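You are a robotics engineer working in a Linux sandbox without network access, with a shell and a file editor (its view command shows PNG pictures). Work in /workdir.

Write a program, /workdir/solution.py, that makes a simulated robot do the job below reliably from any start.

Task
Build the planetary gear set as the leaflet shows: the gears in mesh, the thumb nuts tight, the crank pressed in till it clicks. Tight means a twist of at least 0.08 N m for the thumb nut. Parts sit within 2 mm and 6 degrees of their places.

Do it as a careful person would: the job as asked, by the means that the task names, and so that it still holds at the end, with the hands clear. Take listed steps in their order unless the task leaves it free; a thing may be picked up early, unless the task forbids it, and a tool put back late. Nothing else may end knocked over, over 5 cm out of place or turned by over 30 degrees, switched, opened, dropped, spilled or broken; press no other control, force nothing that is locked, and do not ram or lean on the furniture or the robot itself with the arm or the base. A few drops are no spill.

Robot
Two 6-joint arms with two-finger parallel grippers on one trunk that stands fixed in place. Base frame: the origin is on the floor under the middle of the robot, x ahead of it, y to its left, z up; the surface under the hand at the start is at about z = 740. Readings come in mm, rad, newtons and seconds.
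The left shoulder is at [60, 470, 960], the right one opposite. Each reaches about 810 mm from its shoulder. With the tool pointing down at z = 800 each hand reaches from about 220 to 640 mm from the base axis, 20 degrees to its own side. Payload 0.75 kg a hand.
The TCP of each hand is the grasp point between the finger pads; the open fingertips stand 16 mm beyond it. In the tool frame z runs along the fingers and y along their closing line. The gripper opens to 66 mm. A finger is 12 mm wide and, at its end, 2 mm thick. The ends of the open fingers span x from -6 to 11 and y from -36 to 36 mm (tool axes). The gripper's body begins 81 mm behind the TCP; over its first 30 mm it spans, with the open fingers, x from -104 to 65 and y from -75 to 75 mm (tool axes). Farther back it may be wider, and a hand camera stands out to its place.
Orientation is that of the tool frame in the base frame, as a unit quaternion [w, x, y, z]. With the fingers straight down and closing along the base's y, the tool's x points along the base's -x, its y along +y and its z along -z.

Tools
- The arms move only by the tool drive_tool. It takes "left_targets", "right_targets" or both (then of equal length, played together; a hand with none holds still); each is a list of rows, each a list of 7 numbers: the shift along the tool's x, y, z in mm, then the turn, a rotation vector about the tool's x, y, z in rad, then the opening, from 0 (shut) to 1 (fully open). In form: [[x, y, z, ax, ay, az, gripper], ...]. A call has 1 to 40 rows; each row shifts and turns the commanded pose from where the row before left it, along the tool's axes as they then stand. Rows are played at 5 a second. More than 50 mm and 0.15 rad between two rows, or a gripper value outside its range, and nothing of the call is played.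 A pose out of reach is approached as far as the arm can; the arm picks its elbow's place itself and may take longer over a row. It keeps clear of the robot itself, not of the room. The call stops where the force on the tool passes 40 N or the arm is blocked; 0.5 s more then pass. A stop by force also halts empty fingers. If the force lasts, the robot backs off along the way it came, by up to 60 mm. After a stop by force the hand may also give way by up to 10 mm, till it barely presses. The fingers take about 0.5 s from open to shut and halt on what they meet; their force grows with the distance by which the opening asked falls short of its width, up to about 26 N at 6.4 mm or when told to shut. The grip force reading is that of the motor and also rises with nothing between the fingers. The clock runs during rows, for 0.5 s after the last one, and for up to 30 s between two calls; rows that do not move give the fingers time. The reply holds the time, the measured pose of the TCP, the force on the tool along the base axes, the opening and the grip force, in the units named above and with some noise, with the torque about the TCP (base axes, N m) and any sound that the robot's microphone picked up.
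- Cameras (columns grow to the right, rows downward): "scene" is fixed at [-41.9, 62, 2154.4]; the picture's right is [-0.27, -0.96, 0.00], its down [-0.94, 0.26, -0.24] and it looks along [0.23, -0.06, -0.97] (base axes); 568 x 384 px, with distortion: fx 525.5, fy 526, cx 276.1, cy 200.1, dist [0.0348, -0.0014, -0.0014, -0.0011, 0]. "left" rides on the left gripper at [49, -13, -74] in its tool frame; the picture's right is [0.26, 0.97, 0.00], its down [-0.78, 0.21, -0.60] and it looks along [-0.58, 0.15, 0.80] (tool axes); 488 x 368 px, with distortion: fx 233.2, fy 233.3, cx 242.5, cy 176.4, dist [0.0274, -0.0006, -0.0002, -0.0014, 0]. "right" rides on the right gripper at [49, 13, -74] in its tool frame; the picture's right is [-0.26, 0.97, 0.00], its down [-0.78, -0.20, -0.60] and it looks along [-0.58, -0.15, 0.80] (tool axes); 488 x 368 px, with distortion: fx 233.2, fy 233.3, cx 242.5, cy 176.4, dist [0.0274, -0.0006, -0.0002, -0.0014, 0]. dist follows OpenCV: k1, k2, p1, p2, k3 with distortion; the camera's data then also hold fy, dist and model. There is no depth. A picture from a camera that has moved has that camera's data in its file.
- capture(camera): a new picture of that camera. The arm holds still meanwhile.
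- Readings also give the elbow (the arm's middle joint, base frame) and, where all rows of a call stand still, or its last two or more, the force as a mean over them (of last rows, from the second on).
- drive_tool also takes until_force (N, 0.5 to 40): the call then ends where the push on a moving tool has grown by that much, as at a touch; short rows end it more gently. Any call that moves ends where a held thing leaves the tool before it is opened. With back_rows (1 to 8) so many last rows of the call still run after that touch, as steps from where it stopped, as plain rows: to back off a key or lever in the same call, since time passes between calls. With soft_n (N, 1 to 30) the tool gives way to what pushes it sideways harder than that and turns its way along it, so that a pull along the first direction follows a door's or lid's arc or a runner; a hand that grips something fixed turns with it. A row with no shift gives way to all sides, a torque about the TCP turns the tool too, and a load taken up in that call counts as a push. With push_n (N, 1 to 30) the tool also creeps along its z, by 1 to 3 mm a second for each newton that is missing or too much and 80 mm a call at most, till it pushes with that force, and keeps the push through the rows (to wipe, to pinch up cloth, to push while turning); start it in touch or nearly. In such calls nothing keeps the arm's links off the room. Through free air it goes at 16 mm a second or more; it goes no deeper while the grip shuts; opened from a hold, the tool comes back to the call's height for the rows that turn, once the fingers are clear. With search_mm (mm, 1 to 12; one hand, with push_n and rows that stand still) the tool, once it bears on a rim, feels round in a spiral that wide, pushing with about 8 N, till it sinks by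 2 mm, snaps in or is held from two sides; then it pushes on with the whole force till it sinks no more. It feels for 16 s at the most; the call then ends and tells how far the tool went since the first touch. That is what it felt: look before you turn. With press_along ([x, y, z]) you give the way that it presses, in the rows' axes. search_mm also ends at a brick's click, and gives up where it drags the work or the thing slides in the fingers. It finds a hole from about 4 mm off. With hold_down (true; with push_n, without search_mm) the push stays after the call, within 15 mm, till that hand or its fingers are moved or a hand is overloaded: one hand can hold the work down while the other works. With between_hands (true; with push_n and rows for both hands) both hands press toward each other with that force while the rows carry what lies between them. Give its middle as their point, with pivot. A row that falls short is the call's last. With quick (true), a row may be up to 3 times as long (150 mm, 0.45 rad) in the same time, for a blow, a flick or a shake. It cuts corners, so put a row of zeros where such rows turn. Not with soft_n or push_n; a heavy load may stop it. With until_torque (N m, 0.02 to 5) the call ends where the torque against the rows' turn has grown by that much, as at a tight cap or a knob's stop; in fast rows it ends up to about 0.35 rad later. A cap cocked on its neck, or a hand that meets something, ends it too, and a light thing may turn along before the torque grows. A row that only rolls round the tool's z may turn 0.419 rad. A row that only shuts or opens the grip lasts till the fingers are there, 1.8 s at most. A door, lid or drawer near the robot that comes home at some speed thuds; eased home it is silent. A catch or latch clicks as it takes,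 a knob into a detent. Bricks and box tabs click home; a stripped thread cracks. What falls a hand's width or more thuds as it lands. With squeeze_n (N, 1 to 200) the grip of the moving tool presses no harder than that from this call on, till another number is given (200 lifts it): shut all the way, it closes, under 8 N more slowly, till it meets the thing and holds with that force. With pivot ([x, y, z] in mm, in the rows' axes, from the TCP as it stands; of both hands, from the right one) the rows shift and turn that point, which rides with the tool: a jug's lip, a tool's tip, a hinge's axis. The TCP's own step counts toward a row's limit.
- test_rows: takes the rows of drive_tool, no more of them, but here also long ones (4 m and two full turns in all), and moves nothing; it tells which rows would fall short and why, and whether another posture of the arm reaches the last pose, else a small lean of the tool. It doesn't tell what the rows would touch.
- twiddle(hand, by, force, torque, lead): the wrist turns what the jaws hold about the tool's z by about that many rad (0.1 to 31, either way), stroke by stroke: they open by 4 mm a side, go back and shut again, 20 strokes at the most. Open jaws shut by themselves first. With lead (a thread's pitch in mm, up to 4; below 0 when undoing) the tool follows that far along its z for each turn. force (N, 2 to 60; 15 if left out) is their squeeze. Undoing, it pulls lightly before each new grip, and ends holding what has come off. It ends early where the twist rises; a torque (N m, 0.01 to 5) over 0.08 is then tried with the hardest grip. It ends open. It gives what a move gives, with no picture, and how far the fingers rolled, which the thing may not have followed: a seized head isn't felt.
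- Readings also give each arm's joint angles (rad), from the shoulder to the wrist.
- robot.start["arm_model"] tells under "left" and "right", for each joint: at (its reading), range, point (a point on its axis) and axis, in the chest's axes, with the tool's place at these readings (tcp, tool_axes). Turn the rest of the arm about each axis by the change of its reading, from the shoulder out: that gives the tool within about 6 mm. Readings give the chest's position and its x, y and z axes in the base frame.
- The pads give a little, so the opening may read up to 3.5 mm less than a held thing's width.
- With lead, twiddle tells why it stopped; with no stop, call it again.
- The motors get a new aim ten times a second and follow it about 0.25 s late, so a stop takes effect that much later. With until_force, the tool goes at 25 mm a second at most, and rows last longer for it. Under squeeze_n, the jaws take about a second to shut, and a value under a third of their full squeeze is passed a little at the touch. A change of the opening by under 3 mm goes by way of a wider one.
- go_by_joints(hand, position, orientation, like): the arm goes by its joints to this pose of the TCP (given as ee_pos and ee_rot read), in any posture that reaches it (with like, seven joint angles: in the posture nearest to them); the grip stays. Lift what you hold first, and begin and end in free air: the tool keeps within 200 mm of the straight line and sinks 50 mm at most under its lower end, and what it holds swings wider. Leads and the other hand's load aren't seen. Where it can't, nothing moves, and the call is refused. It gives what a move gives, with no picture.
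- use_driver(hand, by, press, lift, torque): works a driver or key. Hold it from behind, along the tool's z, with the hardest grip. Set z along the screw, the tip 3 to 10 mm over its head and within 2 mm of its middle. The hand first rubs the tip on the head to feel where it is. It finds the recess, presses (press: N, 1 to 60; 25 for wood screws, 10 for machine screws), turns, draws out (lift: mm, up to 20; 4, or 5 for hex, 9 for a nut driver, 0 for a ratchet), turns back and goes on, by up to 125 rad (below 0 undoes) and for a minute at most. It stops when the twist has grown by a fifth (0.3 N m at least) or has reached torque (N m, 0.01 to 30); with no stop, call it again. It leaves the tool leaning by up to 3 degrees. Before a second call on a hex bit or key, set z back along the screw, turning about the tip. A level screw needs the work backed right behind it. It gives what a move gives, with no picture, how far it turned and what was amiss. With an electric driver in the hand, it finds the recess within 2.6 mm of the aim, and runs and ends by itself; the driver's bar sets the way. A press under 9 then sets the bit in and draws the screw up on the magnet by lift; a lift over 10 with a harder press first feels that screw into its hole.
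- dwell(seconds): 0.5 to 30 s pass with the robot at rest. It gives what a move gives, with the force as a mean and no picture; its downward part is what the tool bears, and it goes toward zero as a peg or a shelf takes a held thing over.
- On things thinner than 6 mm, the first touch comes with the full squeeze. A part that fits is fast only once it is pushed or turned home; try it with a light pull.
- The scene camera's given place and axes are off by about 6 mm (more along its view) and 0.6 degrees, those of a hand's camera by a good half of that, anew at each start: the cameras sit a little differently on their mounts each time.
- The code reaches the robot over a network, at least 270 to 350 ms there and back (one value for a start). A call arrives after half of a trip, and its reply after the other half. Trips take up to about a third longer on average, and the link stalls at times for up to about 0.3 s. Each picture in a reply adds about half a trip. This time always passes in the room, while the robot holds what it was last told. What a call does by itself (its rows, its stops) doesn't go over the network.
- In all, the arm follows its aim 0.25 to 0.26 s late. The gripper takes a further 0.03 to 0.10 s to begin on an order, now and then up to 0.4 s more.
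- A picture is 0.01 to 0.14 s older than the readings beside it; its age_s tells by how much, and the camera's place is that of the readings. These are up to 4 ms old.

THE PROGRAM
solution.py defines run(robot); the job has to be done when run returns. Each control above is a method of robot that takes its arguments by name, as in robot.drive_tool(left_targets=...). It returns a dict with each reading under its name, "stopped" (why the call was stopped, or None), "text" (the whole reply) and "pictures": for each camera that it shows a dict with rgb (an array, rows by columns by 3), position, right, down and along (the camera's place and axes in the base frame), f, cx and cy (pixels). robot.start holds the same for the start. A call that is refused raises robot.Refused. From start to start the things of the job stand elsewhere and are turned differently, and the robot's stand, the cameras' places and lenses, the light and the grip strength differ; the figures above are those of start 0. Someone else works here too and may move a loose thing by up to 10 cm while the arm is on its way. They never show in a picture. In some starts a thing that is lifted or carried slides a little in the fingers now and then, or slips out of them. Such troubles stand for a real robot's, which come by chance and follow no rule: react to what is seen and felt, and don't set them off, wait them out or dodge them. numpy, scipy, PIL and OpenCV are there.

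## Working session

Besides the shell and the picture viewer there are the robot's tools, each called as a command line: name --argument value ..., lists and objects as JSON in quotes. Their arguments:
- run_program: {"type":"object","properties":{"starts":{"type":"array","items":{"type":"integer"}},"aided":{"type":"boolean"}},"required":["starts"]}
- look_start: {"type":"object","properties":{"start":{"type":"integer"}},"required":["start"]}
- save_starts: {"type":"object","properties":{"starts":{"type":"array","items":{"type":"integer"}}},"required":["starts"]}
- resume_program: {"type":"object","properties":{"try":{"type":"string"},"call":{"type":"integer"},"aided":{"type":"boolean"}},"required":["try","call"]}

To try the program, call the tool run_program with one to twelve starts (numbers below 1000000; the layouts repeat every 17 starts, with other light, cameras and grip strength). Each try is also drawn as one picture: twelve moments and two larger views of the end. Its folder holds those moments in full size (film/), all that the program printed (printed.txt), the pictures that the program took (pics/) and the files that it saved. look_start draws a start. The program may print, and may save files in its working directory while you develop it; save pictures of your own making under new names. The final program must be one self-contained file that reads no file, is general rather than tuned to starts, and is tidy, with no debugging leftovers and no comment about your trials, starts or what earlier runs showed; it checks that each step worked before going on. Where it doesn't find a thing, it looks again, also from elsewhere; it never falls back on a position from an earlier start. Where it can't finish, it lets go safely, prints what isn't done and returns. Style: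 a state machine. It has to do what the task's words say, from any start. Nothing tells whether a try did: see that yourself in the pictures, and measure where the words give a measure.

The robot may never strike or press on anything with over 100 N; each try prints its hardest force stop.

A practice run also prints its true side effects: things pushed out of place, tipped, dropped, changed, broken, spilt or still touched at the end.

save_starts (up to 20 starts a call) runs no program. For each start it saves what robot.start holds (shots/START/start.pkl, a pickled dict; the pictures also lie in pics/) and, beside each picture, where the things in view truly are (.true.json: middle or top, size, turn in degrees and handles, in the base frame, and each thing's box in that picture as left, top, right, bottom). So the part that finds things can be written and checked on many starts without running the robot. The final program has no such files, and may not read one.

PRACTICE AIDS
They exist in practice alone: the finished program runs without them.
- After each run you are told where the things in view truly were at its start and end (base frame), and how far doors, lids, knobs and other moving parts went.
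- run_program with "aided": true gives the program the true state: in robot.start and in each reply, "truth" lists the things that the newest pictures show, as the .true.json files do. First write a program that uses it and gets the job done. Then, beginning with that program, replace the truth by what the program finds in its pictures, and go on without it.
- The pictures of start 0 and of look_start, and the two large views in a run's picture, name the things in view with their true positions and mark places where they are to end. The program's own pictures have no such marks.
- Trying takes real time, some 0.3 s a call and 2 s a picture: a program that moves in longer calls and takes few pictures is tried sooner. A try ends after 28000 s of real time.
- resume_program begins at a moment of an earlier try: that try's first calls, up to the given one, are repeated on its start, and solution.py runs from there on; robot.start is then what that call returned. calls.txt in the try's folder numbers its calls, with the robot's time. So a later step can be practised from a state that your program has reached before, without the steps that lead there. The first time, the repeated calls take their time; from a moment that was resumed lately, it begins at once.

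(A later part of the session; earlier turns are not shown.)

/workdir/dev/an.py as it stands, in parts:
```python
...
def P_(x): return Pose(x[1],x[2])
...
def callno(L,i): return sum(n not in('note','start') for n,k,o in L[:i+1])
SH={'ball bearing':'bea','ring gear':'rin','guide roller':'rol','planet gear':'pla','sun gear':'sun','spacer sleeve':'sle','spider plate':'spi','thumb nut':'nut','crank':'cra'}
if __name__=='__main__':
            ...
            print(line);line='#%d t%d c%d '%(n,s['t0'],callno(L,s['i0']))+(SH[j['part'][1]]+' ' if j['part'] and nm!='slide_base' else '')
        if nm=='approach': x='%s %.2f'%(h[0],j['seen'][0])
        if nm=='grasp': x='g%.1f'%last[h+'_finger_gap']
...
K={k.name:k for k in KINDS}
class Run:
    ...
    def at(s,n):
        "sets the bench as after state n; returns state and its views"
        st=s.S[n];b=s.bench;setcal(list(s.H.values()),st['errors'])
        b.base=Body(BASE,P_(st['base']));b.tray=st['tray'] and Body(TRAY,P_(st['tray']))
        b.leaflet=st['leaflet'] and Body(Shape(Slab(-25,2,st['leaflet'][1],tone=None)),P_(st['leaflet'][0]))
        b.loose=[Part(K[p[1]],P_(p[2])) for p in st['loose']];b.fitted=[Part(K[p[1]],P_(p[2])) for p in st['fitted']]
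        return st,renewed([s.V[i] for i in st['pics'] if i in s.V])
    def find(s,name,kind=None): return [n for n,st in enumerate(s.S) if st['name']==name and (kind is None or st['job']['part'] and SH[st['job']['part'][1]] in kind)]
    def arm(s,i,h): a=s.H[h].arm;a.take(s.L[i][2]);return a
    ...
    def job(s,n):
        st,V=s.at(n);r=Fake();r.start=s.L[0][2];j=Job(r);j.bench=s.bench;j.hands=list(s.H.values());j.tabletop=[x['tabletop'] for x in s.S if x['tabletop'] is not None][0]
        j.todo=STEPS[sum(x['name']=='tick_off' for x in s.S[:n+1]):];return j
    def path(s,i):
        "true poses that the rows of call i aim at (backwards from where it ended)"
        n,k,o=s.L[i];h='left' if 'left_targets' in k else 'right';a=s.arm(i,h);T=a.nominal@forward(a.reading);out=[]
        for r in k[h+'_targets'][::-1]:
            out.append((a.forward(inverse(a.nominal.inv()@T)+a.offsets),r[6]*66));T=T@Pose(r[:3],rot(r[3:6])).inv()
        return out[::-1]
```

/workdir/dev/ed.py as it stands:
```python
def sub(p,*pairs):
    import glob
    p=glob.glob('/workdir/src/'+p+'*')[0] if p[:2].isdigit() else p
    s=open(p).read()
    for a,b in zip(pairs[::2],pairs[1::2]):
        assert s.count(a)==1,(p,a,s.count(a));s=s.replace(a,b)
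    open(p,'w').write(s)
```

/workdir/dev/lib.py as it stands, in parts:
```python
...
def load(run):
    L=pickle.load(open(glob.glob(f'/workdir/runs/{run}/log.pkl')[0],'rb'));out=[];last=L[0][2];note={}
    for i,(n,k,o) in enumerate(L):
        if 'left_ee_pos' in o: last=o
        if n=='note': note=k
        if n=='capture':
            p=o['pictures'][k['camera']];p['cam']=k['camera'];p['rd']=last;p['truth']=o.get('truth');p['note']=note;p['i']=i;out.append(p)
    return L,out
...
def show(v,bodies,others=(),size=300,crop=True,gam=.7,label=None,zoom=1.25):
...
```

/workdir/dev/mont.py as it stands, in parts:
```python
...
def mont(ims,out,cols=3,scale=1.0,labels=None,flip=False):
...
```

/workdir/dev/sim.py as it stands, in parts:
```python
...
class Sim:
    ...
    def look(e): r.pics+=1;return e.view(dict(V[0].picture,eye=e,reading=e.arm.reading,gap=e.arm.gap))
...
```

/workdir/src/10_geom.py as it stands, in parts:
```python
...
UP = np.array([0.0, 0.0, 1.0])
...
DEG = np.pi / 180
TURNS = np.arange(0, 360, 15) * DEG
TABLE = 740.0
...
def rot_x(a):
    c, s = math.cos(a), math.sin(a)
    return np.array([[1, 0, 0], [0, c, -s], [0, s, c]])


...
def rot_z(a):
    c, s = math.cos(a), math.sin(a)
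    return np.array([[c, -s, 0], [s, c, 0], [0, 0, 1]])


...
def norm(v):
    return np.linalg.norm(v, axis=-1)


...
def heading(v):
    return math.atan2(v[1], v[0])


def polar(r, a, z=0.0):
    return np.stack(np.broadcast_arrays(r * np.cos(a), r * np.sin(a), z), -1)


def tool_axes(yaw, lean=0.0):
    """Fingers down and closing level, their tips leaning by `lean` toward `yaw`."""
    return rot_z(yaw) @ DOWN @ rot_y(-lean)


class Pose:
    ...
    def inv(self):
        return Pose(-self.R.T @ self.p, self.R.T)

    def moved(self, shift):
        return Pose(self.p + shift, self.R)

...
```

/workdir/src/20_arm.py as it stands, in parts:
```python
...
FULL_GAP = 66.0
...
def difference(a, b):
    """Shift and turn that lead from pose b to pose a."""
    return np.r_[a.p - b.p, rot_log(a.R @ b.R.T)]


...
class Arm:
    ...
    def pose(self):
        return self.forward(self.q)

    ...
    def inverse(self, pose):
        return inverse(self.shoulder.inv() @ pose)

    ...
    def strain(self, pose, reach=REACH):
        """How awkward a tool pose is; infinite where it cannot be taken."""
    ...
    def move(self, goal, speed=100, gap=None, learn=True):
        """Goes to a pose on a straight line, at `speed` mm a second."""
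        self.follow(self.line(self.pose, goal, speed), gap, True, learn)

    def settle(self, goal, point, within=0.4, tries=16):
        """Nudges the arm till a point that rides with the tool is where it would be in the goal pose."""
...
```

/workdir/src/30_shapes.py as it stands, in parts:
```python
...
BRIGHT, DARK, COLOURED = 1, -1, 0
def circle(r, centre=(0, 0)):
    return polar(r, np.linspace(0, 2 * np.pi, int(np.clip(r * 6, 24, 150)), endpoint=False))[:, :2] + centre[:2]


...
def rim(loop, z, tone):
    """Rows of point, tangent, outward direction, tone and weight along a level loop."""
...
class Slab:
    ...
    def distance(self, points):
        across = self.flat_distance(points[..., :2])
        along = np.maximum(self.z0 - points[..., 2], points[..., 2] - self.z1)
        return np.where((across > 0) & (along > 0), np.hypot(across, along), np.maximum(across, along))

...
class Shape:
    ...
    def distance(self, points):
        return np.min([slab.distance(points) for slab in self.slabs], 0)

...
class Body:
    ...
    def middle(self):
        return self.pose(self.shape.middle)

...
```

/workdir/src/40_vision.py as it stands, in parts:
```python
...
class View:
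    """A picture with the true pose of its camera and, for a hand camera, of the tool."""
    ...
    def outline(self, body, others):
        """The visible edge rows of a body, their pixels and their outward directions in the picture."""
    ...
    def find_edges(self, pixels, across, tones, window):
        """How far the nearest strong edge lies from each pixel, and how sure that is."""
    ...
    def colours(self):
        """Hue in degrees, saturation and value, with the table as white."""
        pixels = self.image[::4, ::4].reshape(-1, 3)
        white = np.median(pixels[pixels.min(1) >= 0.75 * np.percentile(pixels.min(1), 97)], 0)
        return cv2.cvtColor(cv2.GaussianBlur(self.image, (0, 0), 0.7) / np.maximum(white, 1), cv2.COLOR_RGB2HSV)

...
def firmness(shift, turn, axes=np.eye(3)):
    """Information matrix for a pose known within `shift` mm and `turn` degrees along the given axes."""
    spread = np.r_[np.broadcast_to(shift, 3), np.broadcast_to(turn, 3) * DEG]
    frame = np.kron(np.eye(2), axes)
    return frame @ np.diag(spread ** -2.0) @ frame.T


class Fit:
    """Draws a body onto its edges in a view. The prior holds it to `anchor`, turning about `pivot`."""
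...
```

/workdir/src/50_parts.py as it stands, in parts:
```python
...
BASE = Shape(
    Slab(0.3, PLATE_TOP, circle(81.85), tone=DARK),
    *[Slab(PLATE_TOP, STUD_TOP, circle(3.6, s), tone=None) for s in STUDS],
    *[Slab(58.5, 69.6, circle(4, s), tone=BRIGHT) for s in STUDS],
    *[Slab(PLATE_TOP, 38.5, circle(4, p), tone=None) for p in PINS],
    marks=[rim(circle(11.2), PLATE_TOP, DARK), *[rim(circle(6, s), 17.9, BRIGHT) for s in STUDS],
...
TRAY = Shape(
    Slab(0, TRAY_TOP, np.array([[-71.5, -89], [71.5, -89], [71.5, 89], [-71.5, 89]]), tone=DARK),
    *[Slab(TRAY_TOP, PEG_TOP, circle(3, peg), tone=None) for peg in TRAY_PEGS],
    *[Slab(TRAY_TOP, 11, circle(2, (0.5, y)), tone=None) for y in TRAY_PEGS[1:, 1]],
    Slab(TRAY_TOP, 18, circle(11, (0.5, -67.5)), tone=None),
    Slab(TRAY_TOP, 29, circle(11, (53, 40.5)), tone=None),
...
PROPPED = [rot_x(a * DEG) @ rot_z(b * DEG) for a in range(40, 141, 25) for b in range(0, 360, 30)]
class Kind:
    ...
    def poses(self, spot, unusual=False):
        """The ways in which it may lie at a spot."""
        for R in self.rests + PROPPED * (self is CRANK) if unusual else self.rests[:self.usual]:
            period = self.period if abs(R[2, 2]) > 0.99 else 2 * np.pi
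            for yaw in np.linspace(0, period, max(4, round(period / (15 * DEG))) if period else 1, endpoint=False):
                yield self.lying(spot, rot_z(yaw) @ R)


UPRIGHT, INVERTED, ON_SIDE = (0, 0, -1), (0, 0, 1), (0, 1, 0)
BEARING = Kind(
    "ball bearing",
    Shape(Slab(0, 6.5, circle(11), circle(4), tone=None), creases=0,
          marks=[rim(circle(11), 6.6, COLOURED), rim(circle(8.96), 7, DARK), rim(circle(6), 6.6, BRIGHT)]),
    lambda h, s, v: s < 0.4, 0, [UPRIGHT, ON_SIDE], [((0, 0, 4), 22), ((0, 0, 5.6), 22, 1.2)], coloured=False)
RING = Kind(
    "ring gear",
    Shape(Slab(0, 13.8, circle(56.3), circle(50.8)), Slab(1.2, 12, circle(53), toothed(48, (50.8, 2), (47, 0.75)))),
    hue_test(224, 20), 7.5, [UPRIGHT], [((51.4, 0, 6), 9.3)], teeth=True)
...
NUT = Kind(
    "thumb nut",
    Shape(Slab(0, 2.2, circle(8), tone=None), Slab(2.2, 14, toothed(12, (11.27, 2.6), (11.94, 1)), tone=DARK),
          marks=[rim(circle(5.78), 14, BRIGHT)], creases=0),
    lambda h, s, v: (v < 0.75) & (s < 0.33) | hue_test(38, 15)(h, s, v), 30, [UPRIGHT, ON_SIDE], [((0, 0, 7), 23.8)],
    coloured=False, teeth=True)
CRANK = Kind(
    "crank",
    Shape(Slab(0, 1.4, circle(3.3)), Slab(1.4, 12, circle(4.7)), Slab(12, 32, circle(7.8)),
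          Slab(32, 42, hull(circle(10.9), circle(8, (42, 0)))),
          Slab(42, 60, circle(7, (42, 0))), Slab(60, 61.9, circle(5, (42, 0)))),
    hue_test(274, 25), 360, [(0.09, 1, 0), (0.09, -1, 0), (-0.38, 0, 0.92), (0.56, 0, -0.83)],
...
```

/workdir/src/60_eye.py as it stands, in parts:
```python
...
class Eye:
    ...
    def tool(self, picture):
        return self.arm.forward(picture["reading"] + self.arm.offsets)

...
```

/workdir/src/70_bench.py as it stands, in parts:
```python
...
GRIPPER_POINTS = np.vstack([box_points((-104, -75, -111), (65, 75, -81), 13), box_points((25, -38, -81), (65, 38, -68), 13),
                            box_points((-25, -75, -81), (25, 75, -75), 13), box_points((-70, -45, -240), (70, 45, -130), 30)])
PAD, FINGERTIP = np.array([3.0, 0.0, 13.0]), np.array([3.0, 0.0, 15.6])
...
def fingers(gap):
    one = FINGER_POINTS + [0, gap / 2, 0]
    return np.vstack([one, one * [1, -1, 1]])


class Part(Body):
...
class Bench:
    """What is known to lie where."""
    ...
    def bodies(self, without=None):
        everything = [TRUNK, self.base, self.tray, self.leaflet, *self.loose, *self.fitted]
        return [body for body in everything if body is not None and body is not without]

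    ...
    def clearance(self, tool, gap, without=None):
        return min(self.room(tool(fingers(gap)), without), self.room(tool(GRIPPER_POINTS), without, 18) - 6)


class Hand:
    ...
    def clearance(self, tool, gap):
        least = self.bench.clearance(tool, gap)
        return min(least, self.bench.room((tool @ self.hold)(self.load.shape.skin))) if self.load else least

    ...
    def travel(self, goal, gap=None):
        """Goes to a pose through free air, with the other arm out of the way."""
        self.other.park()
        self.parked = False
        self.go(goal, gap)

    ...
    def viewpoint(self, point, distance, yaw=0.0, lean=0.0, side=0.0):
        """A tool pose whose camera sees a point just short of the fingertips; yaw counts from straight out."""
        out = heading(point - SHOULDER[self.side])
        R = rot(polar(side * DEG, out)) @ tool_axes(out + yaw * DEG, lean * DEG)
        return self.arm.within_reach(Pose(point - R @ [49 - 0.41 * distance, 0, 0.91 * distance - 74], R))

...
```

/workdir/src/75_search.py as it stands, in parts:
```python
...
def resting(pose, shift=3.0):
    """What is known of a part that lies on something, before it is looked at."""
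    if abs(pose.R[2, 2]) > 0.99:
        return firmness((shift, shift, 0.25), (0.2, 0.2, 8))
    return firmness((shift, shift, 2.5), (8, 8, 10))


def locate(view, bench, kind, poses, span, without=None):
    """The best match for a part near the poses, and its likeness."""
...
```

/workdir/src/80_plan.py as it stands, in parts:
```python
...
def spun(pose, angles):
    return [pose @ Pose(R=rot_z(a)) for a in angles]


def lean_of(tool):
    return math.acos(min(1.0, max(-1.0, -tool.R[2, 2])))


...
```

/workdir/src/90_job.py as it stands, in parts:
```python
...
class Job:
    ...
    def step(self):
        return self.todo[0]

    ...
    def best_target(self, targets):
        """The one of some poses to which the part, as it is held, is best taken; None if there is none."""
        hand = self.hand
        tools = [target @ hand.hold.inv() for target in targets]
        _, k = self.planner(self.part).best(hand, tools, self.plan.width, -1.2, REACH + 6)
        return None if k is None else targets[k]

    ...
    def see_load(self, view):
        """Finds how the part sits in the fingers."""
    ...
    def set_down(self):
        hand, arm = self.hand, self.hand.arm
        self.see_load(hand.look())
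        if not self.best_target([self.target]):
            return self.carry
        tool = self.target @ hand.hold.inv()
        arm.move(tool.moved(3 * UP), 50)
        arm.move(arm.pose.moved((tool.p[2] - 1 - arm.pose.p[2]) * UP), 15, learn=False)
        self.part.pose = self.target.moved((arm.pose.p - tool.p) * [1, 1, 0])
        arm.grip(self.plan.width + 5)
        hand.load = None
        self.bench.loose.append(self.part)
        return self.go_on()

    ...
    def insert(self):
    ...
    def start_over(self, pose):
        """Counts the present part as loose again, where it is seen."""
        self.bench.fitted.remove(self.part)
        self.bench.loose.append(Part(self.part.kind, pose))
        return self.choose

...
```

View /workdir/v/a.png

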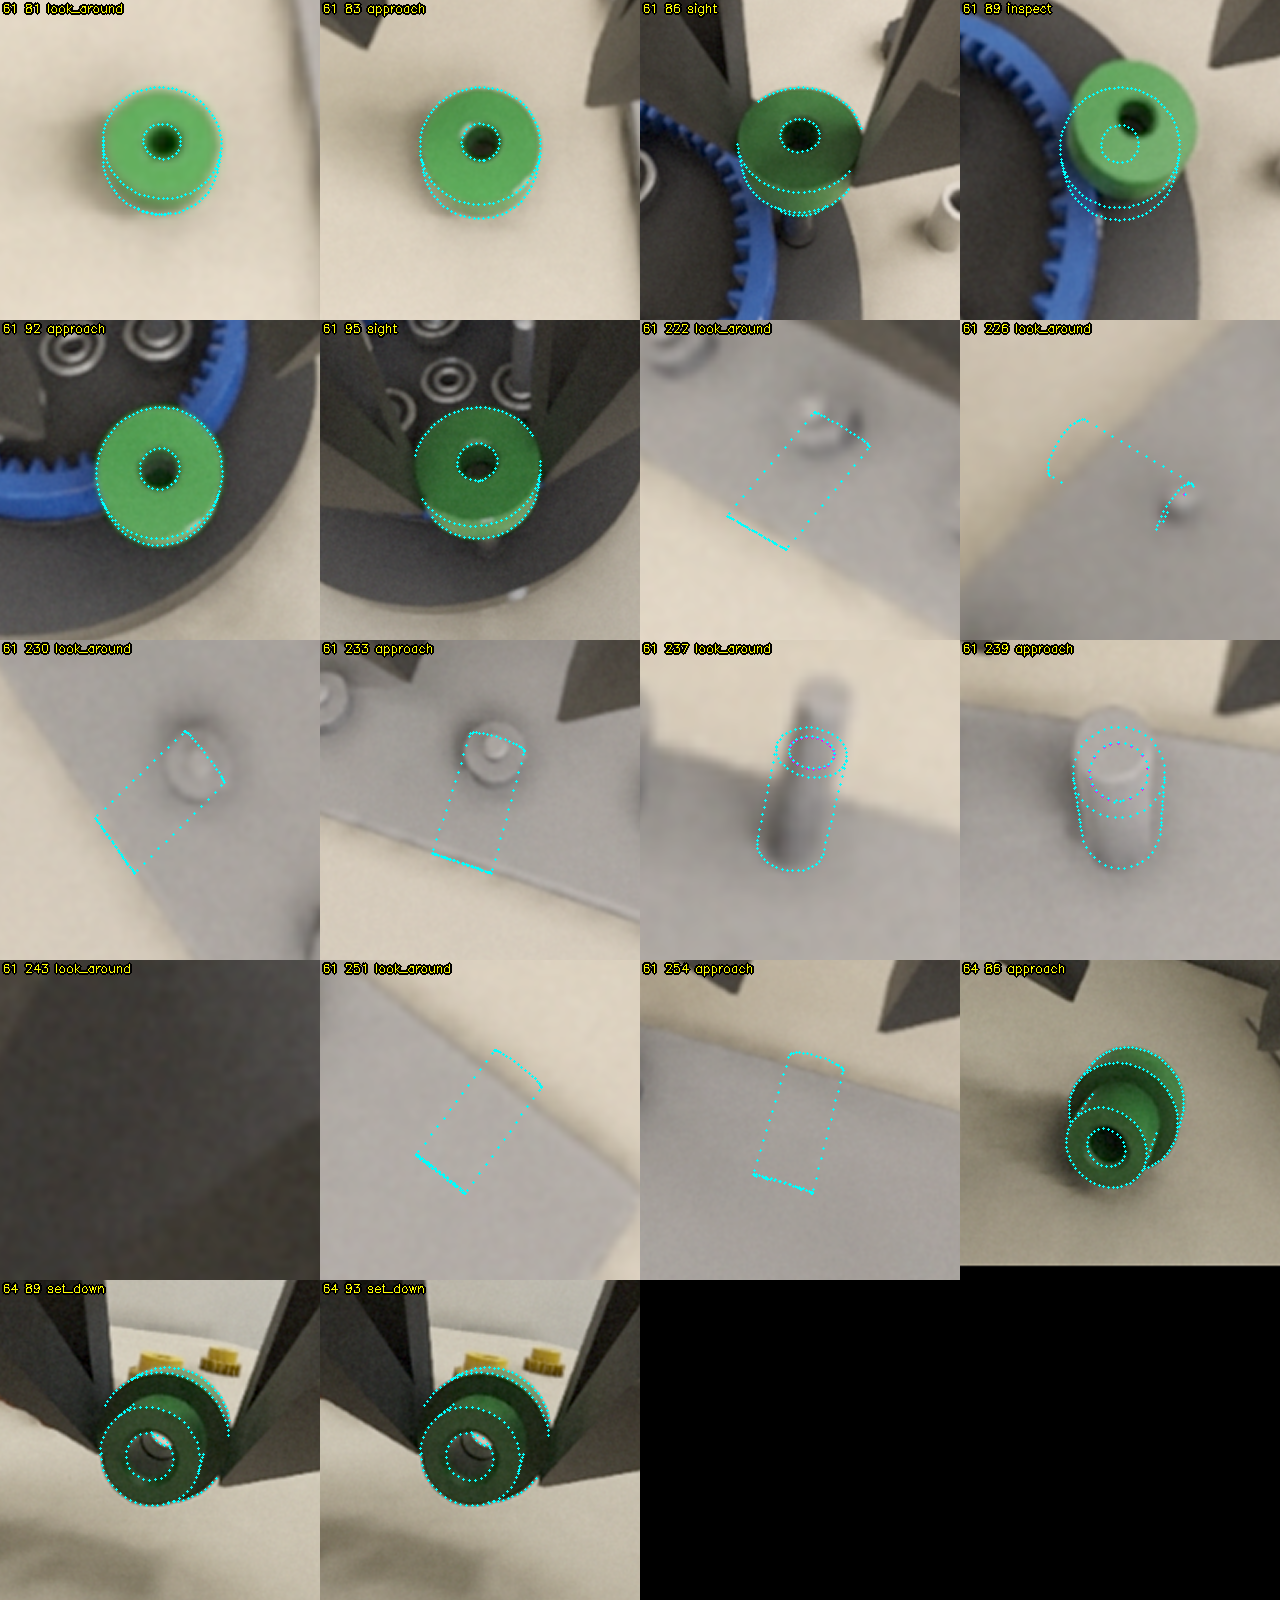

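```bash
cd /workdir && export OMP_NUM_THREADS=1; cat > dev/t_ring2.py <<'E'
"ring placements: offset and tilt in the grip's frame (x toward grip)"
import sys; sys.path.insert(0,'dev')
from an import *
for run in sys.argv[1:]:
    if not os.path.exists(f'runs/{run}/log.pkl'): continue
    R=Run(run)
    for n in R.find('insert',['rin']):
        if R.S[n+2]['name']!='inspect': continue
        st,_=R.at(n);h=st['job']['hand'];hold=P_(st['hold']);tool=R.arm(st['calls'][-1],h).pose;B=R.bench.base.pose;F=rot_z(heading(tool(PAD)-B.p)).T
        e=tool@hold;rocks=sum(x[0]=='rock' for x in st['ev'])
        s2,V=R.at(n+2);v=V[0];B2=R.bench.base.pose
        oth=[b for b in R.bench.bodies() if getattr(b,'kind',0) is not RING]
        f=max((Fit(v,Body(RING.guide,Pose(B2.p+z*UP)),firmness((2,2,2),(3,3,5)),oth,(5,4,3,2,1.5,1.5)) for z in (16.2,18)),key=lambda f:f.quality)
        tr=[t for t in v.picture.get('truth') or () if t['name']=='ring gear'];tr=(tr[0]['centre'][2],tr[0]['tilt']) if tr else ''
        print(run[:3],run[9:],n,h[0],'lean%2.0f rock%d'%(lean_of(tool)/DEG,rocks),'held',(F@(e.p-B.p)).round(1),((F@e.R[:,2])[:2]/DEG).round(1),'| seen',(F@(f.pose.p-B2.p)).round(1),((F@f.pose.R[:,2])[:2]/DEG).round(1),'q%.2f'%f.quality,tr,R.S[n+3]['name'])
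E
python dev/t_ring2.py $(ls runs | grep -E '^0(17|18|19|20)')
```

```text
017 18 47 r lean 5 rock7 held [-0.2 -0.2 17.7] [0.  0.1] | seen [-0.6 -0.5 15.2] [-0.4  0.1] q0.97 (763.0, 0) tick_off
017 25 47 r lean 3 rock3 held [-1.2 -0.8 17.6] [0.2 0.1] | seen [-2.4 -0.  17.3] [1.7 0.4] q0.88 (765.0, 2) tick_off
017 28 47 r lean15 rock0 held [-0.4  0.5 16.6] [ 0.2 -0.1] | seen [-0.5  0.1 15. ] [ 0.1 -0.3] q0.93 (763.0, 0) tick_off
017 29 53 r lean 4 rock1 held [-0.5 -0.  16.4] [ 0.2 -0.2] | seen [-0.3  0.2 15.4] [-0.   0.2] q0.93 (763.0, 0) tick_off
017 32 47 r lean 3 rock0 held [ 0.3 -0.3 17. ] [-0.1 -0.3] | seen [ 0.5  0.1 15.5] [-0.6  0.1] q0.97 (763.0, 0) tick_off
017 33 71 r lean15 rock2 held [-1.4 -1.6 16.8] [0.3 0.1] | seen [-1.1 -2.4 17.5] [0.9 1.6] q0.84 (765.0, 2) tick_off
017 34 47 r lean16 rock0 held [-0.3 -0.8 17.3] [-0.   0.5] | seen [-0.5 -1.4 15.4] [ 0.1 -0.3] q0.86 (763.0, 0) tick_off
017 37 45 r lean 6 rock0 held [ 0.1  0.3 17.3] [0.3 0.1] | seen [-0.8 -0.2 16.6] [0.8 1.2] q0.83 (765.0, 2) tick_off
018 38 59 r lean 5 rock0 held [ 0.   1.  18.3] [ 0.2 -0.1] | seen [-1.1  3.3 18.1] [-0.7 -2.3] q0.87 (765.0, 2) examine
018 38 68 r lean10 rock0 held [-0.   0.9 17.5] [-0.1 -0.8] | seen [ 0.3  0.2 15.5] [-0.8  0.4] q0.96 (763.0, 0) tick_off
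018 41 47 r lean15 rock0 held [-0.5  0.3 17.2] [-0.1 -0.1] | seen [-0.5 -0.2 15. ] [-0.1 -0.2] q0.94 (763.0, 0) tick_off
018 43 47 r lean 9 rock0 held [ 0.3 -0.1 17.4] [0.1 0. ] | seen [ 0.3 -0.1 15.1] [-0.3  0.1] q0.95 (763.0, 0) tick_off
018 44 53 r lean11 rock0 held [-0.3 -0.2 19.2] [ 0.5 -0. ] | seen [-0.8  0.4 15.1] [-0.5  0. ] q0.98 (763.0, 0) tick_off
018 47 53 r lean 5 rock0 held [ 0.   1.4 17.4] [ 0.5 -0.3] | seen [-0.5  0.5 16.1] [-0.3 -1.8] q0.93 (765.0, 2) choose
018 47 61 r lean 5 rock0 held [-0.4  0.6 17.2] [0.5 0.2] | seen [-0.3 -0.2 14.9] [ 0.1 -0. ] q0.97 (763.0, 0) tick_off
018 48 45 r lean 8 rock0 held [ 0.7 -0.1 17. ] [ 0.3 -0.1] | seen [ 0.   0.  14.8] [-0.3  0.5] q0.97 (763.0, 0) tick_off
018 50 69 r lean16 rock0 held [-0.   0.5 17.8] [0.2 0.1] | seen [ 0.   0.1 15.5] [-0.1 -0.3] q0.93 (763.0, 0) tick_off
018 57 47 r lean10 rock0 held [-0.3  0.6 16.2] [ 0.1 -0. ] | seen [ 0.3 -0.3 15. ] [-0.4  0.3] q0.99 (763.0, 0) choose
018 57 55 r lean 8 rock0 held [ 0.2 -0.5 17.7] [-0.   0.1] | seen [ 0.1 -0.9 16.7] [-1.3  1.3] q0.95 (765.0, 2) choose
018 57 63 r lean 5 rock0 held [ 1.  -0.3 18.4] [ 0.1 -0.1] | seen [ 0.7 -0.8 16.7] [-1.5  1.2] q0.95 (765.0, 2) tick_off
019 33 71 r lean15 rock0 held [ 0.7  0.5 18.4] [-0.2 -0.2] | seen [ 1.   0.2 16.9] [-1.9 -1.3] q0.95 (765.0, 2) choose
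019 33 79 l lean 7 rock0 held [-0.4  1.4 18.2] [ 0.7 -0.3] | seen [-0.7  0.6 14.8] [ 0.3 -0.1] q0.93 (763.0, 0) tick_off
019 34 47 r lean16 rock0 held [-0.2  1.  16.1] [-0.  -0.5] | seen [ 0.1 -0.4 15.4] [-0.  -0.2] q0.84 (763.0, 0) tick_off
019 36 65 r lean26 rock0 held [ 0.4  0.5 18.2] [ 0.1 -0.1] | seen [-0.1  0.  15.3] [-0.3  0.2] q0.94 (763.0, 0) tick_off
019 39 47 r lean16 rock1 held [ 0.  -0.3 18. ] [0.2 0.1] | seen [-0.2 -0.8 15.5] [-0.  -0.3] q0.91 (763.0, 0) tick_off
019 43 47 r lean 7 rock1 held [ 0.1 -0.4 16.5] [0.1 0.1] | seen [-0.1 -0.2 15. ] [-0.3  0.4] q0.94 (763.0, 0) tick_off
019 51 47 r lean14 rock0 held [ 0.6 -0.4 16.8] [0.1 0. ] | seen [ 0.2  0.5 14.7] [-0.1  0.4] q0.98 (763.0, 0) tick_off
019 53 65 r lean25 rock0 held [ 0.6  0.4 17.8] [-0.1 -0.2] | seen [ 0.9  1.2 16.9] [-1.7 -0.7] q0.86 (765.0, 2) choose
019 60 47 r lean 9 rock0 held [ 0.4  0.  16.9] [-0.1 -0.5] | seen [-0.2  0.2 14.6] [-0.3  0.4] q0.98 (763.0, 0) tick_off
020 54 45 r lean 5 rock0 held [ 0.4 -0.7 16.5] [0. 0.] | seen [ 0.2 -0.3 15.3] [-0.2  0.3] q0.94 (763.0, 0) tick_off
020 55 59 r lean 9 rock0 held [ 0.8 -0.8 18.2] [-0.  0.] | seen [ 0.6 -0.3 16.9] [-1.8  1.2] q0.94 (765.0, 2) choose
020 55 67 r lean 8 rock0 held [ 0.4 -1.3 15.9] [0.3 0.4] | seen [-0.1  0.2 15. ] [-0.3  0.3] q0.95 (763.0, 0) tick_off
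020 56 54 r lean15 rock0 held [-0.4 -0.1 18. ] [0.2 0.3] | seen [-0.2  0.1 15.2] [-0.1 -0.4] q0.92 (763.0, 0) tick_off
020 59 58 r lean16 rock0 held [ 0.2  0.7 17.6] [ 0.3 -0.5] | seen [-0.2  0.1 15.7] [-0.6  0. ] q0.94 (763.0, 0) tick_off
020 61 53 r lean11 rock0 held [ 0.  -0.9 18.7] [0.3 0.4] | seen [ 0.  -0.7 17.2] [-1.1  1.4] q0.89 (765.0, 2) choose
020 61 61 l lean15 rock0 held [ 0.5 -0.3 17.7] [-0.4  0.2] | seen [ 0.5 -0.9 17.3] [-1.2  2. ] q0.89 (765.0, 2) choose
020 61 69 l lean15 rock0 held [ 1.2  1.3 18.9] [-0.8 -0.7] | seen [ 2.4  1.2 17.7] [-2.6  0. ] q0.90 (765.0, 2) tick_off
020 62 53 r lean15 rock0 held [-0.5 -0.4 17.9] [ 0.3 -0.1] | seen [-0.  -0.3 15.2] [ 0.  -0.4] q0.94 (763.0, 0) tick_off
020 64 53 r lean 5 rock0 held [-0.7  0.7 17. ] [ 0.3 -0.3] | seen [-0.9 -0.  15.1] [ 0.1 -0.3] q0.93 (763.0, 0) tick_off
```

```bash
cd /workdir && export OMP_NUM_THREADS=1; cat > /tmp/e.py <<'E'
import sys; sys.path.insert(0,'dev')
from ed import sub
sub('90','''        rides_on_rail = self.step.kind is RING and norm(pose.R[:2, 2]) > 0.8 * DEG
        return self.start_over(pose) if rides_on_rail and self.tries[self.inspect] < 3 else self.tick_off
''','''        return self.accept(pose)

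    def accept(self, pose):
        self.slope = pose.R[:2, 2]
        rides_on_rail = self.step.kind is RING and norm(self.slope) > 0.8 * DEG
        return self.nudge if rides_on_rail and self.tries[self.nudge] < 4 else self.tick_off
''','''        if rise < 2 and (self.felt_home or step.kind not in (NUT, CRANK)):
            return self.tick_off
''','''        if rise < 2 + (step.kind is RING) and (self.felt_home or step.kind not in (NUT, CRANK)):
            return self.accept(pose)
''','''    def start_nut(self):
''','''    def nudge(self):
        """Pushes the ring gear toward its low side, so that the high side drops off the rail."""
        ring, options = self.part, []
        for aside, yaw, lean in product(range(-20, 21, 10), TURNS, (0, 15, 30)):
            way = polar(1, heading(self.slope) + aside * DEG)
            tool = Pose(ring.pose(9 * UP) - 75 * way, tool_axes(yaw, lean * DEG)) @ Pose(-FINGERTIP)
            tool = tool.moved((ring.distance(tool(fingers(0))).min() - 7) * way)
            if all(self.bench.clearance(tool.moved(push * way), 0, ring) > 2.5 for push in (0, 5, 10)):
                options += [(hand.arm.strain(tool) + abs(aside) / 5 + lean / 15, hand, tool, way) for hand in self.hands]
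        cost, hand, tool, way = min(options, key=lambda option: option[0], default=[np.inf] * 4)
        if cost == np.inf:
            return self.start_over(ring.pose)
        self.hand = hand
        hand.travel(tool.moved(25 * UP), 0)
        hand.arm.move(tool, 50)
        hand.arm.settle(tool, FINGERTIP, 1)
        hand.arm.move(tool.moved(10 * way), 8, learn=False)
        hand.arm.move(tool, 30, learn=False)
        hand.travel(hand.viewpoint(ring.middle, 150, 0, 10), FULL_GAP)
        return self.inspect

    def start_nut(self):
''','''        self.part = self.plan = self.resting_places = self.target = None''','''        self.part = self.plan = self.resting_places = self.target = self.slope = None''')
E
python /tmp/e.py; cat > /tmp/a.py <<'E'
import sys; sys.path.insert(0,'dev')
from an import *
for run,n in ('020_start54',212),('020_start54',222),('020_start64',89):
    R=Run(run);j=R.job(n);st=R.S[n];h=R.H[st['job']['hand']];T=P_(st['job']['target']);w=st['job']['plan'][4];k=K[st['job']['part'][1]]
    for m in n-1,n:
        tool=T@P_(R.S[m]['hold']).inv();print(run,m,'w',w,'strain',h.arm.strain(tool,598),h.arm.inverse(tool),'room',R.bench.clearance(tool,w),'tip z',tool(fingers(w))[:,2].min(),'body',tool(GRIPPER_POINTS)[:,2].min(),'lean',lean_of(tool)/DEG)
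    d=difference(P_(st['hold']),P_(R.S[n-1]['hold']));print(d[:3],d[3:]/DEG, T.R[2], P_(R.S[n+4]['job']['target']).R[2], P_(R.S[n-3]['job']['part'][2]).R[2])
E
python /tmp/a.py
```

```text
020_start54 211 w 14 strain 0.2686121116797089 [-0.92  0.54  1.93 -0.32  0.67 -1.02] room 5.961607394482371 tip z 743.9616073944824 body 815.691882525613 lean 10.985724068790125
020_start54 212 w 14 strain 0.6493460865920282 [-0.94  0.49  2.05 -0.37  0.48 -0.95] room -2.477374587623832 tip z 742.9505609263563 body 813.2056709281065 lean 13.19565945556634
[ 0.35 -0.38  1.14] [-6.46  3.68 -1.55] [-0.09  1.   -0.  ] [-0.09  1.   -0.  ] [-0.23  0.97  0.01]
020_start54 221 w 14 strain 0.2530018576827922 [-0.92  0.54  1.93 -0.32  0.68 -1.02] room 6.136771982716482 tip z 744.1367719827165 body 815.7436524581998 lean 11.06930366094142
020_start54 222 w 14 strain 0.6300580489226066 [-0.95  0.49  2.04 -0.31  0.48 -1.  ] room -2.477374587623832 tip z 742.0504491294762 body 815.495750465853 lean 11.941805665818475
[ 0.31 -1.11 -1.62] [-5.76  4.82 -2.15] [-0.09  1.   -0.  ] [-0.09  1.   -0.  ] [-0.18  0.98  0.05]
020_start64 88 w 27 strain 1.2078469589135845 [-1.22  1.19  0.76  0.62  0.54 -0.86] room 6.895943174224913 tip z 747.3591888913563 body 766.2220454075417 lean 44.86331264438027
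020_start64 89 w 27 strain inf [-1.22  1.2   0.75  0.62  0.54 -0.86] room 5.515253419582136 tip z 745.4529005996608 body 764.042072928198 lean 44.97988646515639
[-0.73  0.11 -1.93] [ 0.05  0.12 -0.22] [ 0. -1.  0.] [ 0. -1.  0.] [ 0.21 -0.98 -0.01]
```

```bash
cd /workdir && export OMP_NUM_THREADS=1; sed -n 1,58p src/30_shapes.py; cat > /tmp/e.py <<'E'
import sys; sys.path.insert(0,'dev')
from ed import sub
sub('90','''        self.see_load(hand.look())
        if not self.best_target([self.target]):
            return self.carry
        tool = self.target @ hand.hold.inv()
''','''        planned = self.target @ hand.hold.inv()
        self.see_load(hand.look())
        tool = self.target @ hand.hold.inv() if self.best_target([self.target]) else planned
        lowest = tool(np.vstack([hand.hold(self.part.shape.skin), fingers(arm.gap)]))[:, 2].min()
        tool = tool.moved((TABLE - lowest) * UP)
''')
E
python /tmp/e.py; cat > dev/closeups.py <<'E'
"collects approach close-ups into /tmp/closeups.pkl: (run,n,kind,view,bench bodies,pose,next state)"
import sys; sys.path.insert(0,'dev')
from an import *
out=[]
for run in sorted(os.listdir('runs')):
    if run[:3] not in('017','018','019','020') or not os.path.exists(f'runs/{run}/log.pkl'): continue
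    R=Run(run)
    for n in R.find('approach'):
        st,V=R.at(n)
        if not V: continue
        v=V[-1];p={k:v.picture[k] for k in('rgb','f','fy','cx','cy','dist')};T=P_(st['job']['part'][2]);k=st['job']['part'][1]
        c=[t for t in v.picture.get('truth') or () if t['name']==k and norm(t['centre']-T(K[k].shape.middle))<18]
        out.append(dict(run=run,n=n,kind=k,pic=p,cam=(v.camera.p,v.camera.R),tool=(v.tool.p,v.tool.R),gap=v.gap,pose=(T.p,T.R),st={x:st[x] for x in('base','tray','loose','fitted')},next=R.S[n+1]['name'],true=c[0] if c else None))
pickle.dump(out,open('/tmp/closeups.pkl','wb'));print(len(out))
E
python dev/closeups.py
```

```text
# ---------------------------------------------------------------- solids

BRIGHT, DARK, COLOURED = 1, -1, 0


def circle(r, centre=(0, 0)):
    return polar(r, np.linspace(0, 2 * np.pi, int(np.clip(r * 6, 24, 150)), endpoint=False))[:, :2] + centre[:2]


def toothed(count, *flank):
    """Outline with `count` teeth; the flank lists (radius, half width) from root to tip."""
    tooth = [(r, -half / r) for r, half in flank] + [(r, half / r) for r, half in flank[::-1]]
    return np.array([polar(r, a + 2 * np.pi * k / count)[:2] for k in range(count) for r, a in tooth])


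def hull(*loops):
    points = np.vstack(loops)
    return points[ConvexHull(points).vertices]


def rim(loop, z, tone):
    """Rows of point, tangent, outward direction, tone and weight along a level loop."""
    rows = []
    for a, b in zip(loop, np.roll(loop, -1, 0)):
        length = norm(b - a)
        count = int(length / 1.5) if length > 3.5 else 1
        t = (b - a) / length
        rows += [[*(a + (b - a) * (k + 0.5) / count), z, *t, 0, t[1], -t[0], 0, tone, min(1, length)]
                 for k in range(count)]
    return np.array(rows)


def straight(a, b, outward, tone):
    a, b = np.array(a, float), np.array(b, float)
    return np.array([[*p, *unit(b - a), *outward, tone, 1] for p in np.linspace(a, b, int(norm(b - a)))[1:-1]])


class Slab:
    """A flat outline, with holes, drawn out from z0 to z1. Without a tone its edges are not looked for."""

    def __init__(self, z0, z1, outline, *holes, tone=COLOURED):
        self.z0, self.z1, self.tone = z0, z1, tone
        self.loops = [outline] + [hole[::-1] for hole in holes]
        self.centre = (outline.min(0) + outline.max(0)) / 2
        self.radius = norm(outline - self.centre).max()
        self.cell = max(0.1, self.radius / 350)
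        self.half = int((self.radius + 12) / self.cell)
        mask = np.zeros((2 * self.half + 1,) * 2, np.uint8)
        cv2.fillPoly(mask, [np.round(((loop - self.centre) / self.cell + self.half) * 16).astype(np.int32)
                            for loop in self.loops], 1, shift=4)
        self.field = self.cell * (cv2.distanceTransform(1 - mask, cv2.DIST_L2, 5)
                                  - cv2.distanceTransform(mask, cv2.DIST_L2, 5) + mask)

    def plain(self):
        twin = copy(self)
        twin.tone = None
745
```

```bash
cd /workdir && export OMP_NUM_THREADS=1; cat > /tmp/e.py <<'E'
import sys; sys.path.insert(0,'dev')
from ed import sub
sub('50','''PROPPED = [rot_x(a * DEG) @ rot_z(b * DEG) for a in range(40, 141, 25) for b in range(0, 360, 30)]
''','''UPRIGHT, INVERTED, ON_SIDE = (0, 0, -1), (0, 0, 1), (0, 1, 0)
''','''UPRIGHT, INVERTED, ON_SIDE = (0, 0, -1), (0, 0, 1), (0, 1, 0)

BEARING''','''BEARING''','''.as_matrix() for down in rests]
''','''.as_matrix() for down in rests]
        self.reversible = UPRIGHT in rests and INVERTED not in rests
        tilts = (12, 32) if self.reversible else (12, 32, 148) if UPRIGHT in rests else range(40, 141, 25)
        self.propped = [rot_x(a * DEG) @ rot_z(b * DEG) for a in tilts for b in range(0, max(period, 1), 30)]
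''','''self.rests + PROPPED * (self is CRANK) if unusual''','''self.rests + self.propped if unusual''',
'''          marks=[rim(circle(5.78), 14, BRIGHT)], creases=0),''','''          marks=[rim(circle(5.78), 14, BRIGHT), rim(circle(8), 0, BRIGHT)], creases=0),''',
'''30, [UPRIGHT, ON_SIDE], [((0, 0, 7), 23.8)],''','''30, [UPRIGHT, ON_SIDE, INVERTED], [((0, 0, 7), 23.8)],''')
E
python /tmp/e.py; cat > dev/t_close.py <<'E'
import sys; sys.path.insert(0,'dev')
from an import *
def samples():
    for d in pickle.load(open('/tmp/closeups.pkl','rb')):
        b=Bench();st=d['st'];b.base=Body(BASE,P_(st['base']));b.tray=st['tray'] and Body(TRAY,P_(st['tray']));T=Pose(*d['pose']);k=K[d['kind']]
        b.loose=[Part(K[p[1]],P_(p[2])) for p in st['loose'] if norm(p[2][1]-T.p)>1e-6];b.fitted=[Part(K[p[1]],P_(p[2])) for p in st['fitted']]
        yield d,View(d['pic'],Pose(*d['cam']),Pose(*d['tool']),d['gap']),b,Part(k,T)
def bylen(v,p,b):
    rows,px,ac=v.outline(p,b.bodies())
    if len(rows)<10: return 0
    o,w=v.find_edges(px,ac,rows[:,9],1.5);hit=w*(np.abs(o)<1)
    _,cell,count=np.unique(px//3,axis=0,return_inverse=True,return_counts=True);u=rows[:,10]/count[cell.ravel()]
    return hit@u/u.sum()
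if __name__=='__main__':
    out=[]
    for i,(d,v,b,p) in enumerate(samples()):
        if i%2!=int(sys.argv[1]): continue
        k=p.kind;turns=np.arange(-2,2)*k.period/4 if 0<k.period<1 else [0]
        s,a=locate(v,b,k,spun(p.pose,turns),10);t=time.time()
        spot=np.r_[p.middle[:2],p.pose(k.shape.skin)[:,2].min()]
        s2,a2=locate(v,b,k,list(k.poses(spot,True)),10)
        out.append((d['run'],d['n'],SH[k.name],d['next'],s,a and bylen(v,a,b),s2,a2 and bylen(v,a2,b),a2 and math.acos(np.clip(a2.pose.R[:,2]@p.pose.R[:,2],-1,1))/DEG,d['true'] and d['true']['tilt'],time.time()-t))
    pickle.dump(out,open('/tmp/close%s.pkl'%sys.argv[1],'wb'))
E
(timeout 570 python dev/t_close.py 0 &) ; timeout 570 python dev/t_close.py 1; ls -la /tmp/close?.pkl
```

```text
Traceback (most recent call last):
  File "/workdir/dev/t_close.py", line 2, in <module>
    from an import *
  File "/workdir/dev/an.py", line 3, in <module>
    from lib import *
  File "/workdir/dev/lib.py", line 3, in <module>
    for _f in sorted(glob.glob(_d+'/../src/*.py')): exec(compile(open(_f).read(),_f,'exec'))
                                                    ~~~~^^^^^^^^^^^^^^^^^^^^^^^^^^^^^^^^^^^^
  File "/workdir/dev/../src/50_parts.py", line 83, in <module>
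    RING = Kind(
  File "/workdir/dev/../src/50_parts.py", line 57, in __init__
    self.propped = [rot_x(a * DEG) @ rot_z(b * DEG) for a in tilts for b in range(0, max(period, 1), 30)]
                                                                            ~~~~~^^^^^^^^^^^^^^^^^^^^^^^
TypeError: 'float' object cannot be interpreted as an integer
Traceback (most recent call last):
  File "/workdir/dev/t_close.py", line 2, in <module>
    from an import *
  File "/workdir/dev/an.py", line 3, in <module>
    from lib import *
  File "/workdir/dev/lib.py", line 3, in <module>
    for _f in sorted(glob.glob(_d+'/../src/*.py')): exec(compile(open(_f).read(),_f,'exec'))
                                                    ~~~~^^^^^^^^^^^^^^^^^^^^^^^^^^^^^^^^^^^^
  File "/workdir/dev/../src/50_parts.py", line 83, in <module>
    RING = Kind(
  File "/workdir/dev/../src/50_parts.py", line 57, in __init__
    self.propped = [rot_x(a * DEG) @ rot_z(b * DEG) for a in tilts for b in range(0, max(period, 1), 30)]
                                                                            ~~~~~^^^^^^^^^^^^^^^^^^^^^^^
TypeError: 'float' object cannot be interpreted as an integer
ls: cannot access '/tmp/close?.pkl': No such file or directory
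```

```bash
cd /workdir && export OMP_NUM_THREADS=1; sed -i 's/for b in range(0, max(period, 1), 30)/for b in np.arange(0, max(period, 1), 30)/' src/50_parts.py; (timeout 1500 python dev/t_close.py 0 &) ; timeout 1500 python dev/t_close.py 1; sleep 20; cat > /tmp/a.py <<'E'
import pickle,numpy as np
D=pickle.load(open('/tmp/close0.pkl','rb'))+pickle.load(open('/tmp/close1.pkl','rb'));D.sort(key=lambda d:d[:2])
for k in sorted({d[2] for d in D}):
    G=[d for d in D if d[2]==k and d[3]=='grasp'];a=np.array([[x or 0 for x in d[4:9]]+[d[10]] for d in G],float)
    print(k,len(G),'usual',np.percentile(a[:,0],[0,5,50]).round(2),'len',np.percentile(a[:,1],[0,5,50]).round(2),'gain',np.percentile(a[:,2]-a[:,0],[5,50,95,100]).round(2),'gain if turned',np.sort((a[:,2]-a[:,0])[a[:,4]>15])[-3:].round(2),'t',a[:,5].mean().round(1))
for d in D:
    if d[3]!='grasp' or d[6]-d[4]>.1 or (d[5] or 0)<.55: print(*[('%.2f'%x if isinstance(x,float) else x) for x in d[:10]])
E
python /tmp/a.py
```

```text
bea 131 usual [0.8  0.82 0.91] len [0.83 0.86 0.94] gain [-0.    0.01  0.03  0.08] gain if turned [] t 0.4
cra 53 usual [0.55 0.63 0.79] len [0.66 0.69 0.86] gain [-0.01  0.    0.02  0.17] gain if turned [-0.28] t 7.3
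nut 138 usual [0.62 0.79 0.92] len [0.59 0.83 0.93] gain [-0.02 -0.    0.02  0.28] gain if turned [0.28] t 0.4
pla 97 usual [0.64 0.73 0.82] len [0.67 0.81 0.87] gain [-0.01  0.    0.01  0.03] gain if turned [] t 0.7
rin 40 usual [0.55 0.59 0.7 ] len [0.41 0.6  0.77] gain [-0.12 -0.    0.02  0.1 ] gain if turned [] t 0.5
rol 109 usual [0.62 0.72 0.84] len [0.71 0.8  0.88] gain [-0.02  0.01  0.05  0.07] gain if turned [-0.03  0.01] t 0.6
sle 95 usual [0.59 0.81 0.91] len [0.47 0.82 0.91] gain [-0.03  0.    0.02  0.09] gain if turned [-0.26] t 0.3
spi 28 usual [0.87 0.87 0.92] len [0.89 0.9  0.94] gain [0.   0.01 0.01 0.02] gain if turned [] t 1.3
sun 29 usual [0.71 0.71 0.8 ] len [0.77 0.77 0.86] gain [-0.02 -0.    0.01  0.02] gain if turned [] t 0.6
017_start32 115 sle look_around 0.13 0.21 0.28 0.19 85.39 None
017_start33 223 cra look_around 0.48 0.90 0.49 0.91 6.75 None
017_start34 106 sun look_around 0.25 0.26 0.33 0.36 36.54 None
018_start38 64 rin grasp 0.56 0.41 0.65 0.63 1.62 2
018_start41 124 sle look_around 0.33 0.32 0.31 0.30 22.25 None
018_start43 124 sle look_around 0.00 0.07 0.00 0.09 44.45 None
018_start50 23 nut look_around 0.00 0.01 0.00 0.02 29.02 None
019_start33 226 cra look_around 0.46 0.86 0.46 0.87 6.68 None
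019_start33 236 cra look_around 0.49 0.85 0.49 0.85 6.87 None
020_start54 59 rol look_around 0.00 0.08 0.00 0.18 29.58 None
020_start55 189 nut grasp 0.72 0.71 0.99 0.99 179.96 None
020_start56 59 rol look_around 0.00 0.00 0.00 0.00 90.32 None
020_start58 40 bea look_around 0.34 0.45 0.88 0.84 31.90 33
020_start58 43 bea look_around 0.36 0.42 0.87 0.87 31.86 33
020_start58 50 bea look_around 0.37 0.45 0.83 0.81 31.43 33
020_start58 53 bea look_around 0.40 0.47 0.86 0.83 32.39 33
020_start58 56 bea look_around 0.36 0.44 0.90 0.82 31.71 33
020_start58 59 bea look_around 0.39 0.49 0.94 0.89 32.25 33
020_start58 62 bea look_around 0.39 0.48 0.88 0.80 30.84 33
020_start59 51 rin look_around 0.00 0.04 0.03 0.08 29.28 None
020_start61 65 rin grasp 0.60 0.53 0.28 0.31 2.11 2
020_start61 74 rol look_around 0.00 0.00 0.00 0.01 92.65 None
020_start61 225 sle look_around 0.49 0.27 0.45 0.22 170.46 None
020_start61 233 sle grasp 0.59 0.47 0.66 0.46 0.00 None
020_start61 239 sle look_around 0.47 0.29 0.53 0.23 89.87 None
020_start61 242 sle look_around 0.24 0.30 0.37 0.35 86.28 None
020_start61 254 sle look_around 0.00 0.08 0.17 0.14 32.34 None
020_start62 67 rol look_around 0.00 0.08 0.00 0.16 84.89 None
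020_start62 214 cra grasp 0.55 0.70 0.71 0.78 2.15 None
020_start64 58 rol look_around 0.00 0.02 0.00 0.02 90.31 None
```

```bash
cd /workdir && export OMP_NUM_THREADS=1; cat > /tmp/a.py <<'E'
import sys; sys.path.insert(0,'dev')
from t_close import *
ims=[]
for d,v,b,p in samples():
    if p.kind is CRANK:
        f=Fit(v,p,resting(p.pose),b.bodies(),(8,5,5,3,2,1.5));rows,px,ac=v.outline(Body(p.shape,f.pose),b.bodies());ins=v.colours[tuple(np.round(px-ac).astype(int).T[::-1])];c=CRANK.colour(*ins.T).mean()
        if f.quality*min(1,c/.6)<.64:
            print(d['run'],d['n'],'q%.2f col%.2f'%(f.quality,c),np.percentile(ins,[25,50,75],axis=0).T.round(2).tolist());ims.append(show(v,[Body(p.shape,f.pose)],size=320,label=d['run']))
mont(ims,'v/a.png',4)
E
python /tmp/a.py
```

```text
017_start25 188 q0.61 col0.79 [[259.36, 260.31, 261.62], [0.36, 0.52, 0.61], [0.46, 0.63, 0.72]]
017_start33 223 q0.83 col0.35 [[263.9, 268.33, 274.9], [0.23, 0.29, 0.41], [0.49, 0.66, 0.9]]
019_start33 226 q0.83 col0.34 [[264.46, 267.13, 273.76], [0.23, 0.3, 0.39], [0.48, 0.72, 0.91]]
019_start33 236 q0.82 col0.36 [[264.4, 266.89, 274.74], [0.23, 0.29, 0.39], [0.45, 0.69, 0.88]]
019_start33 246 q0.82 col0.41 [[264.28, 268.09, 273.78], [0.23, 0.29, 0.44], [0.42, 0.59, 0.88]]
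020_start62 214 q0.56 col0.58 [[261.94, 264.82, 276.23], [0.16, 0.38, 0.51], [0.44, 0.72, 0.87]]
```

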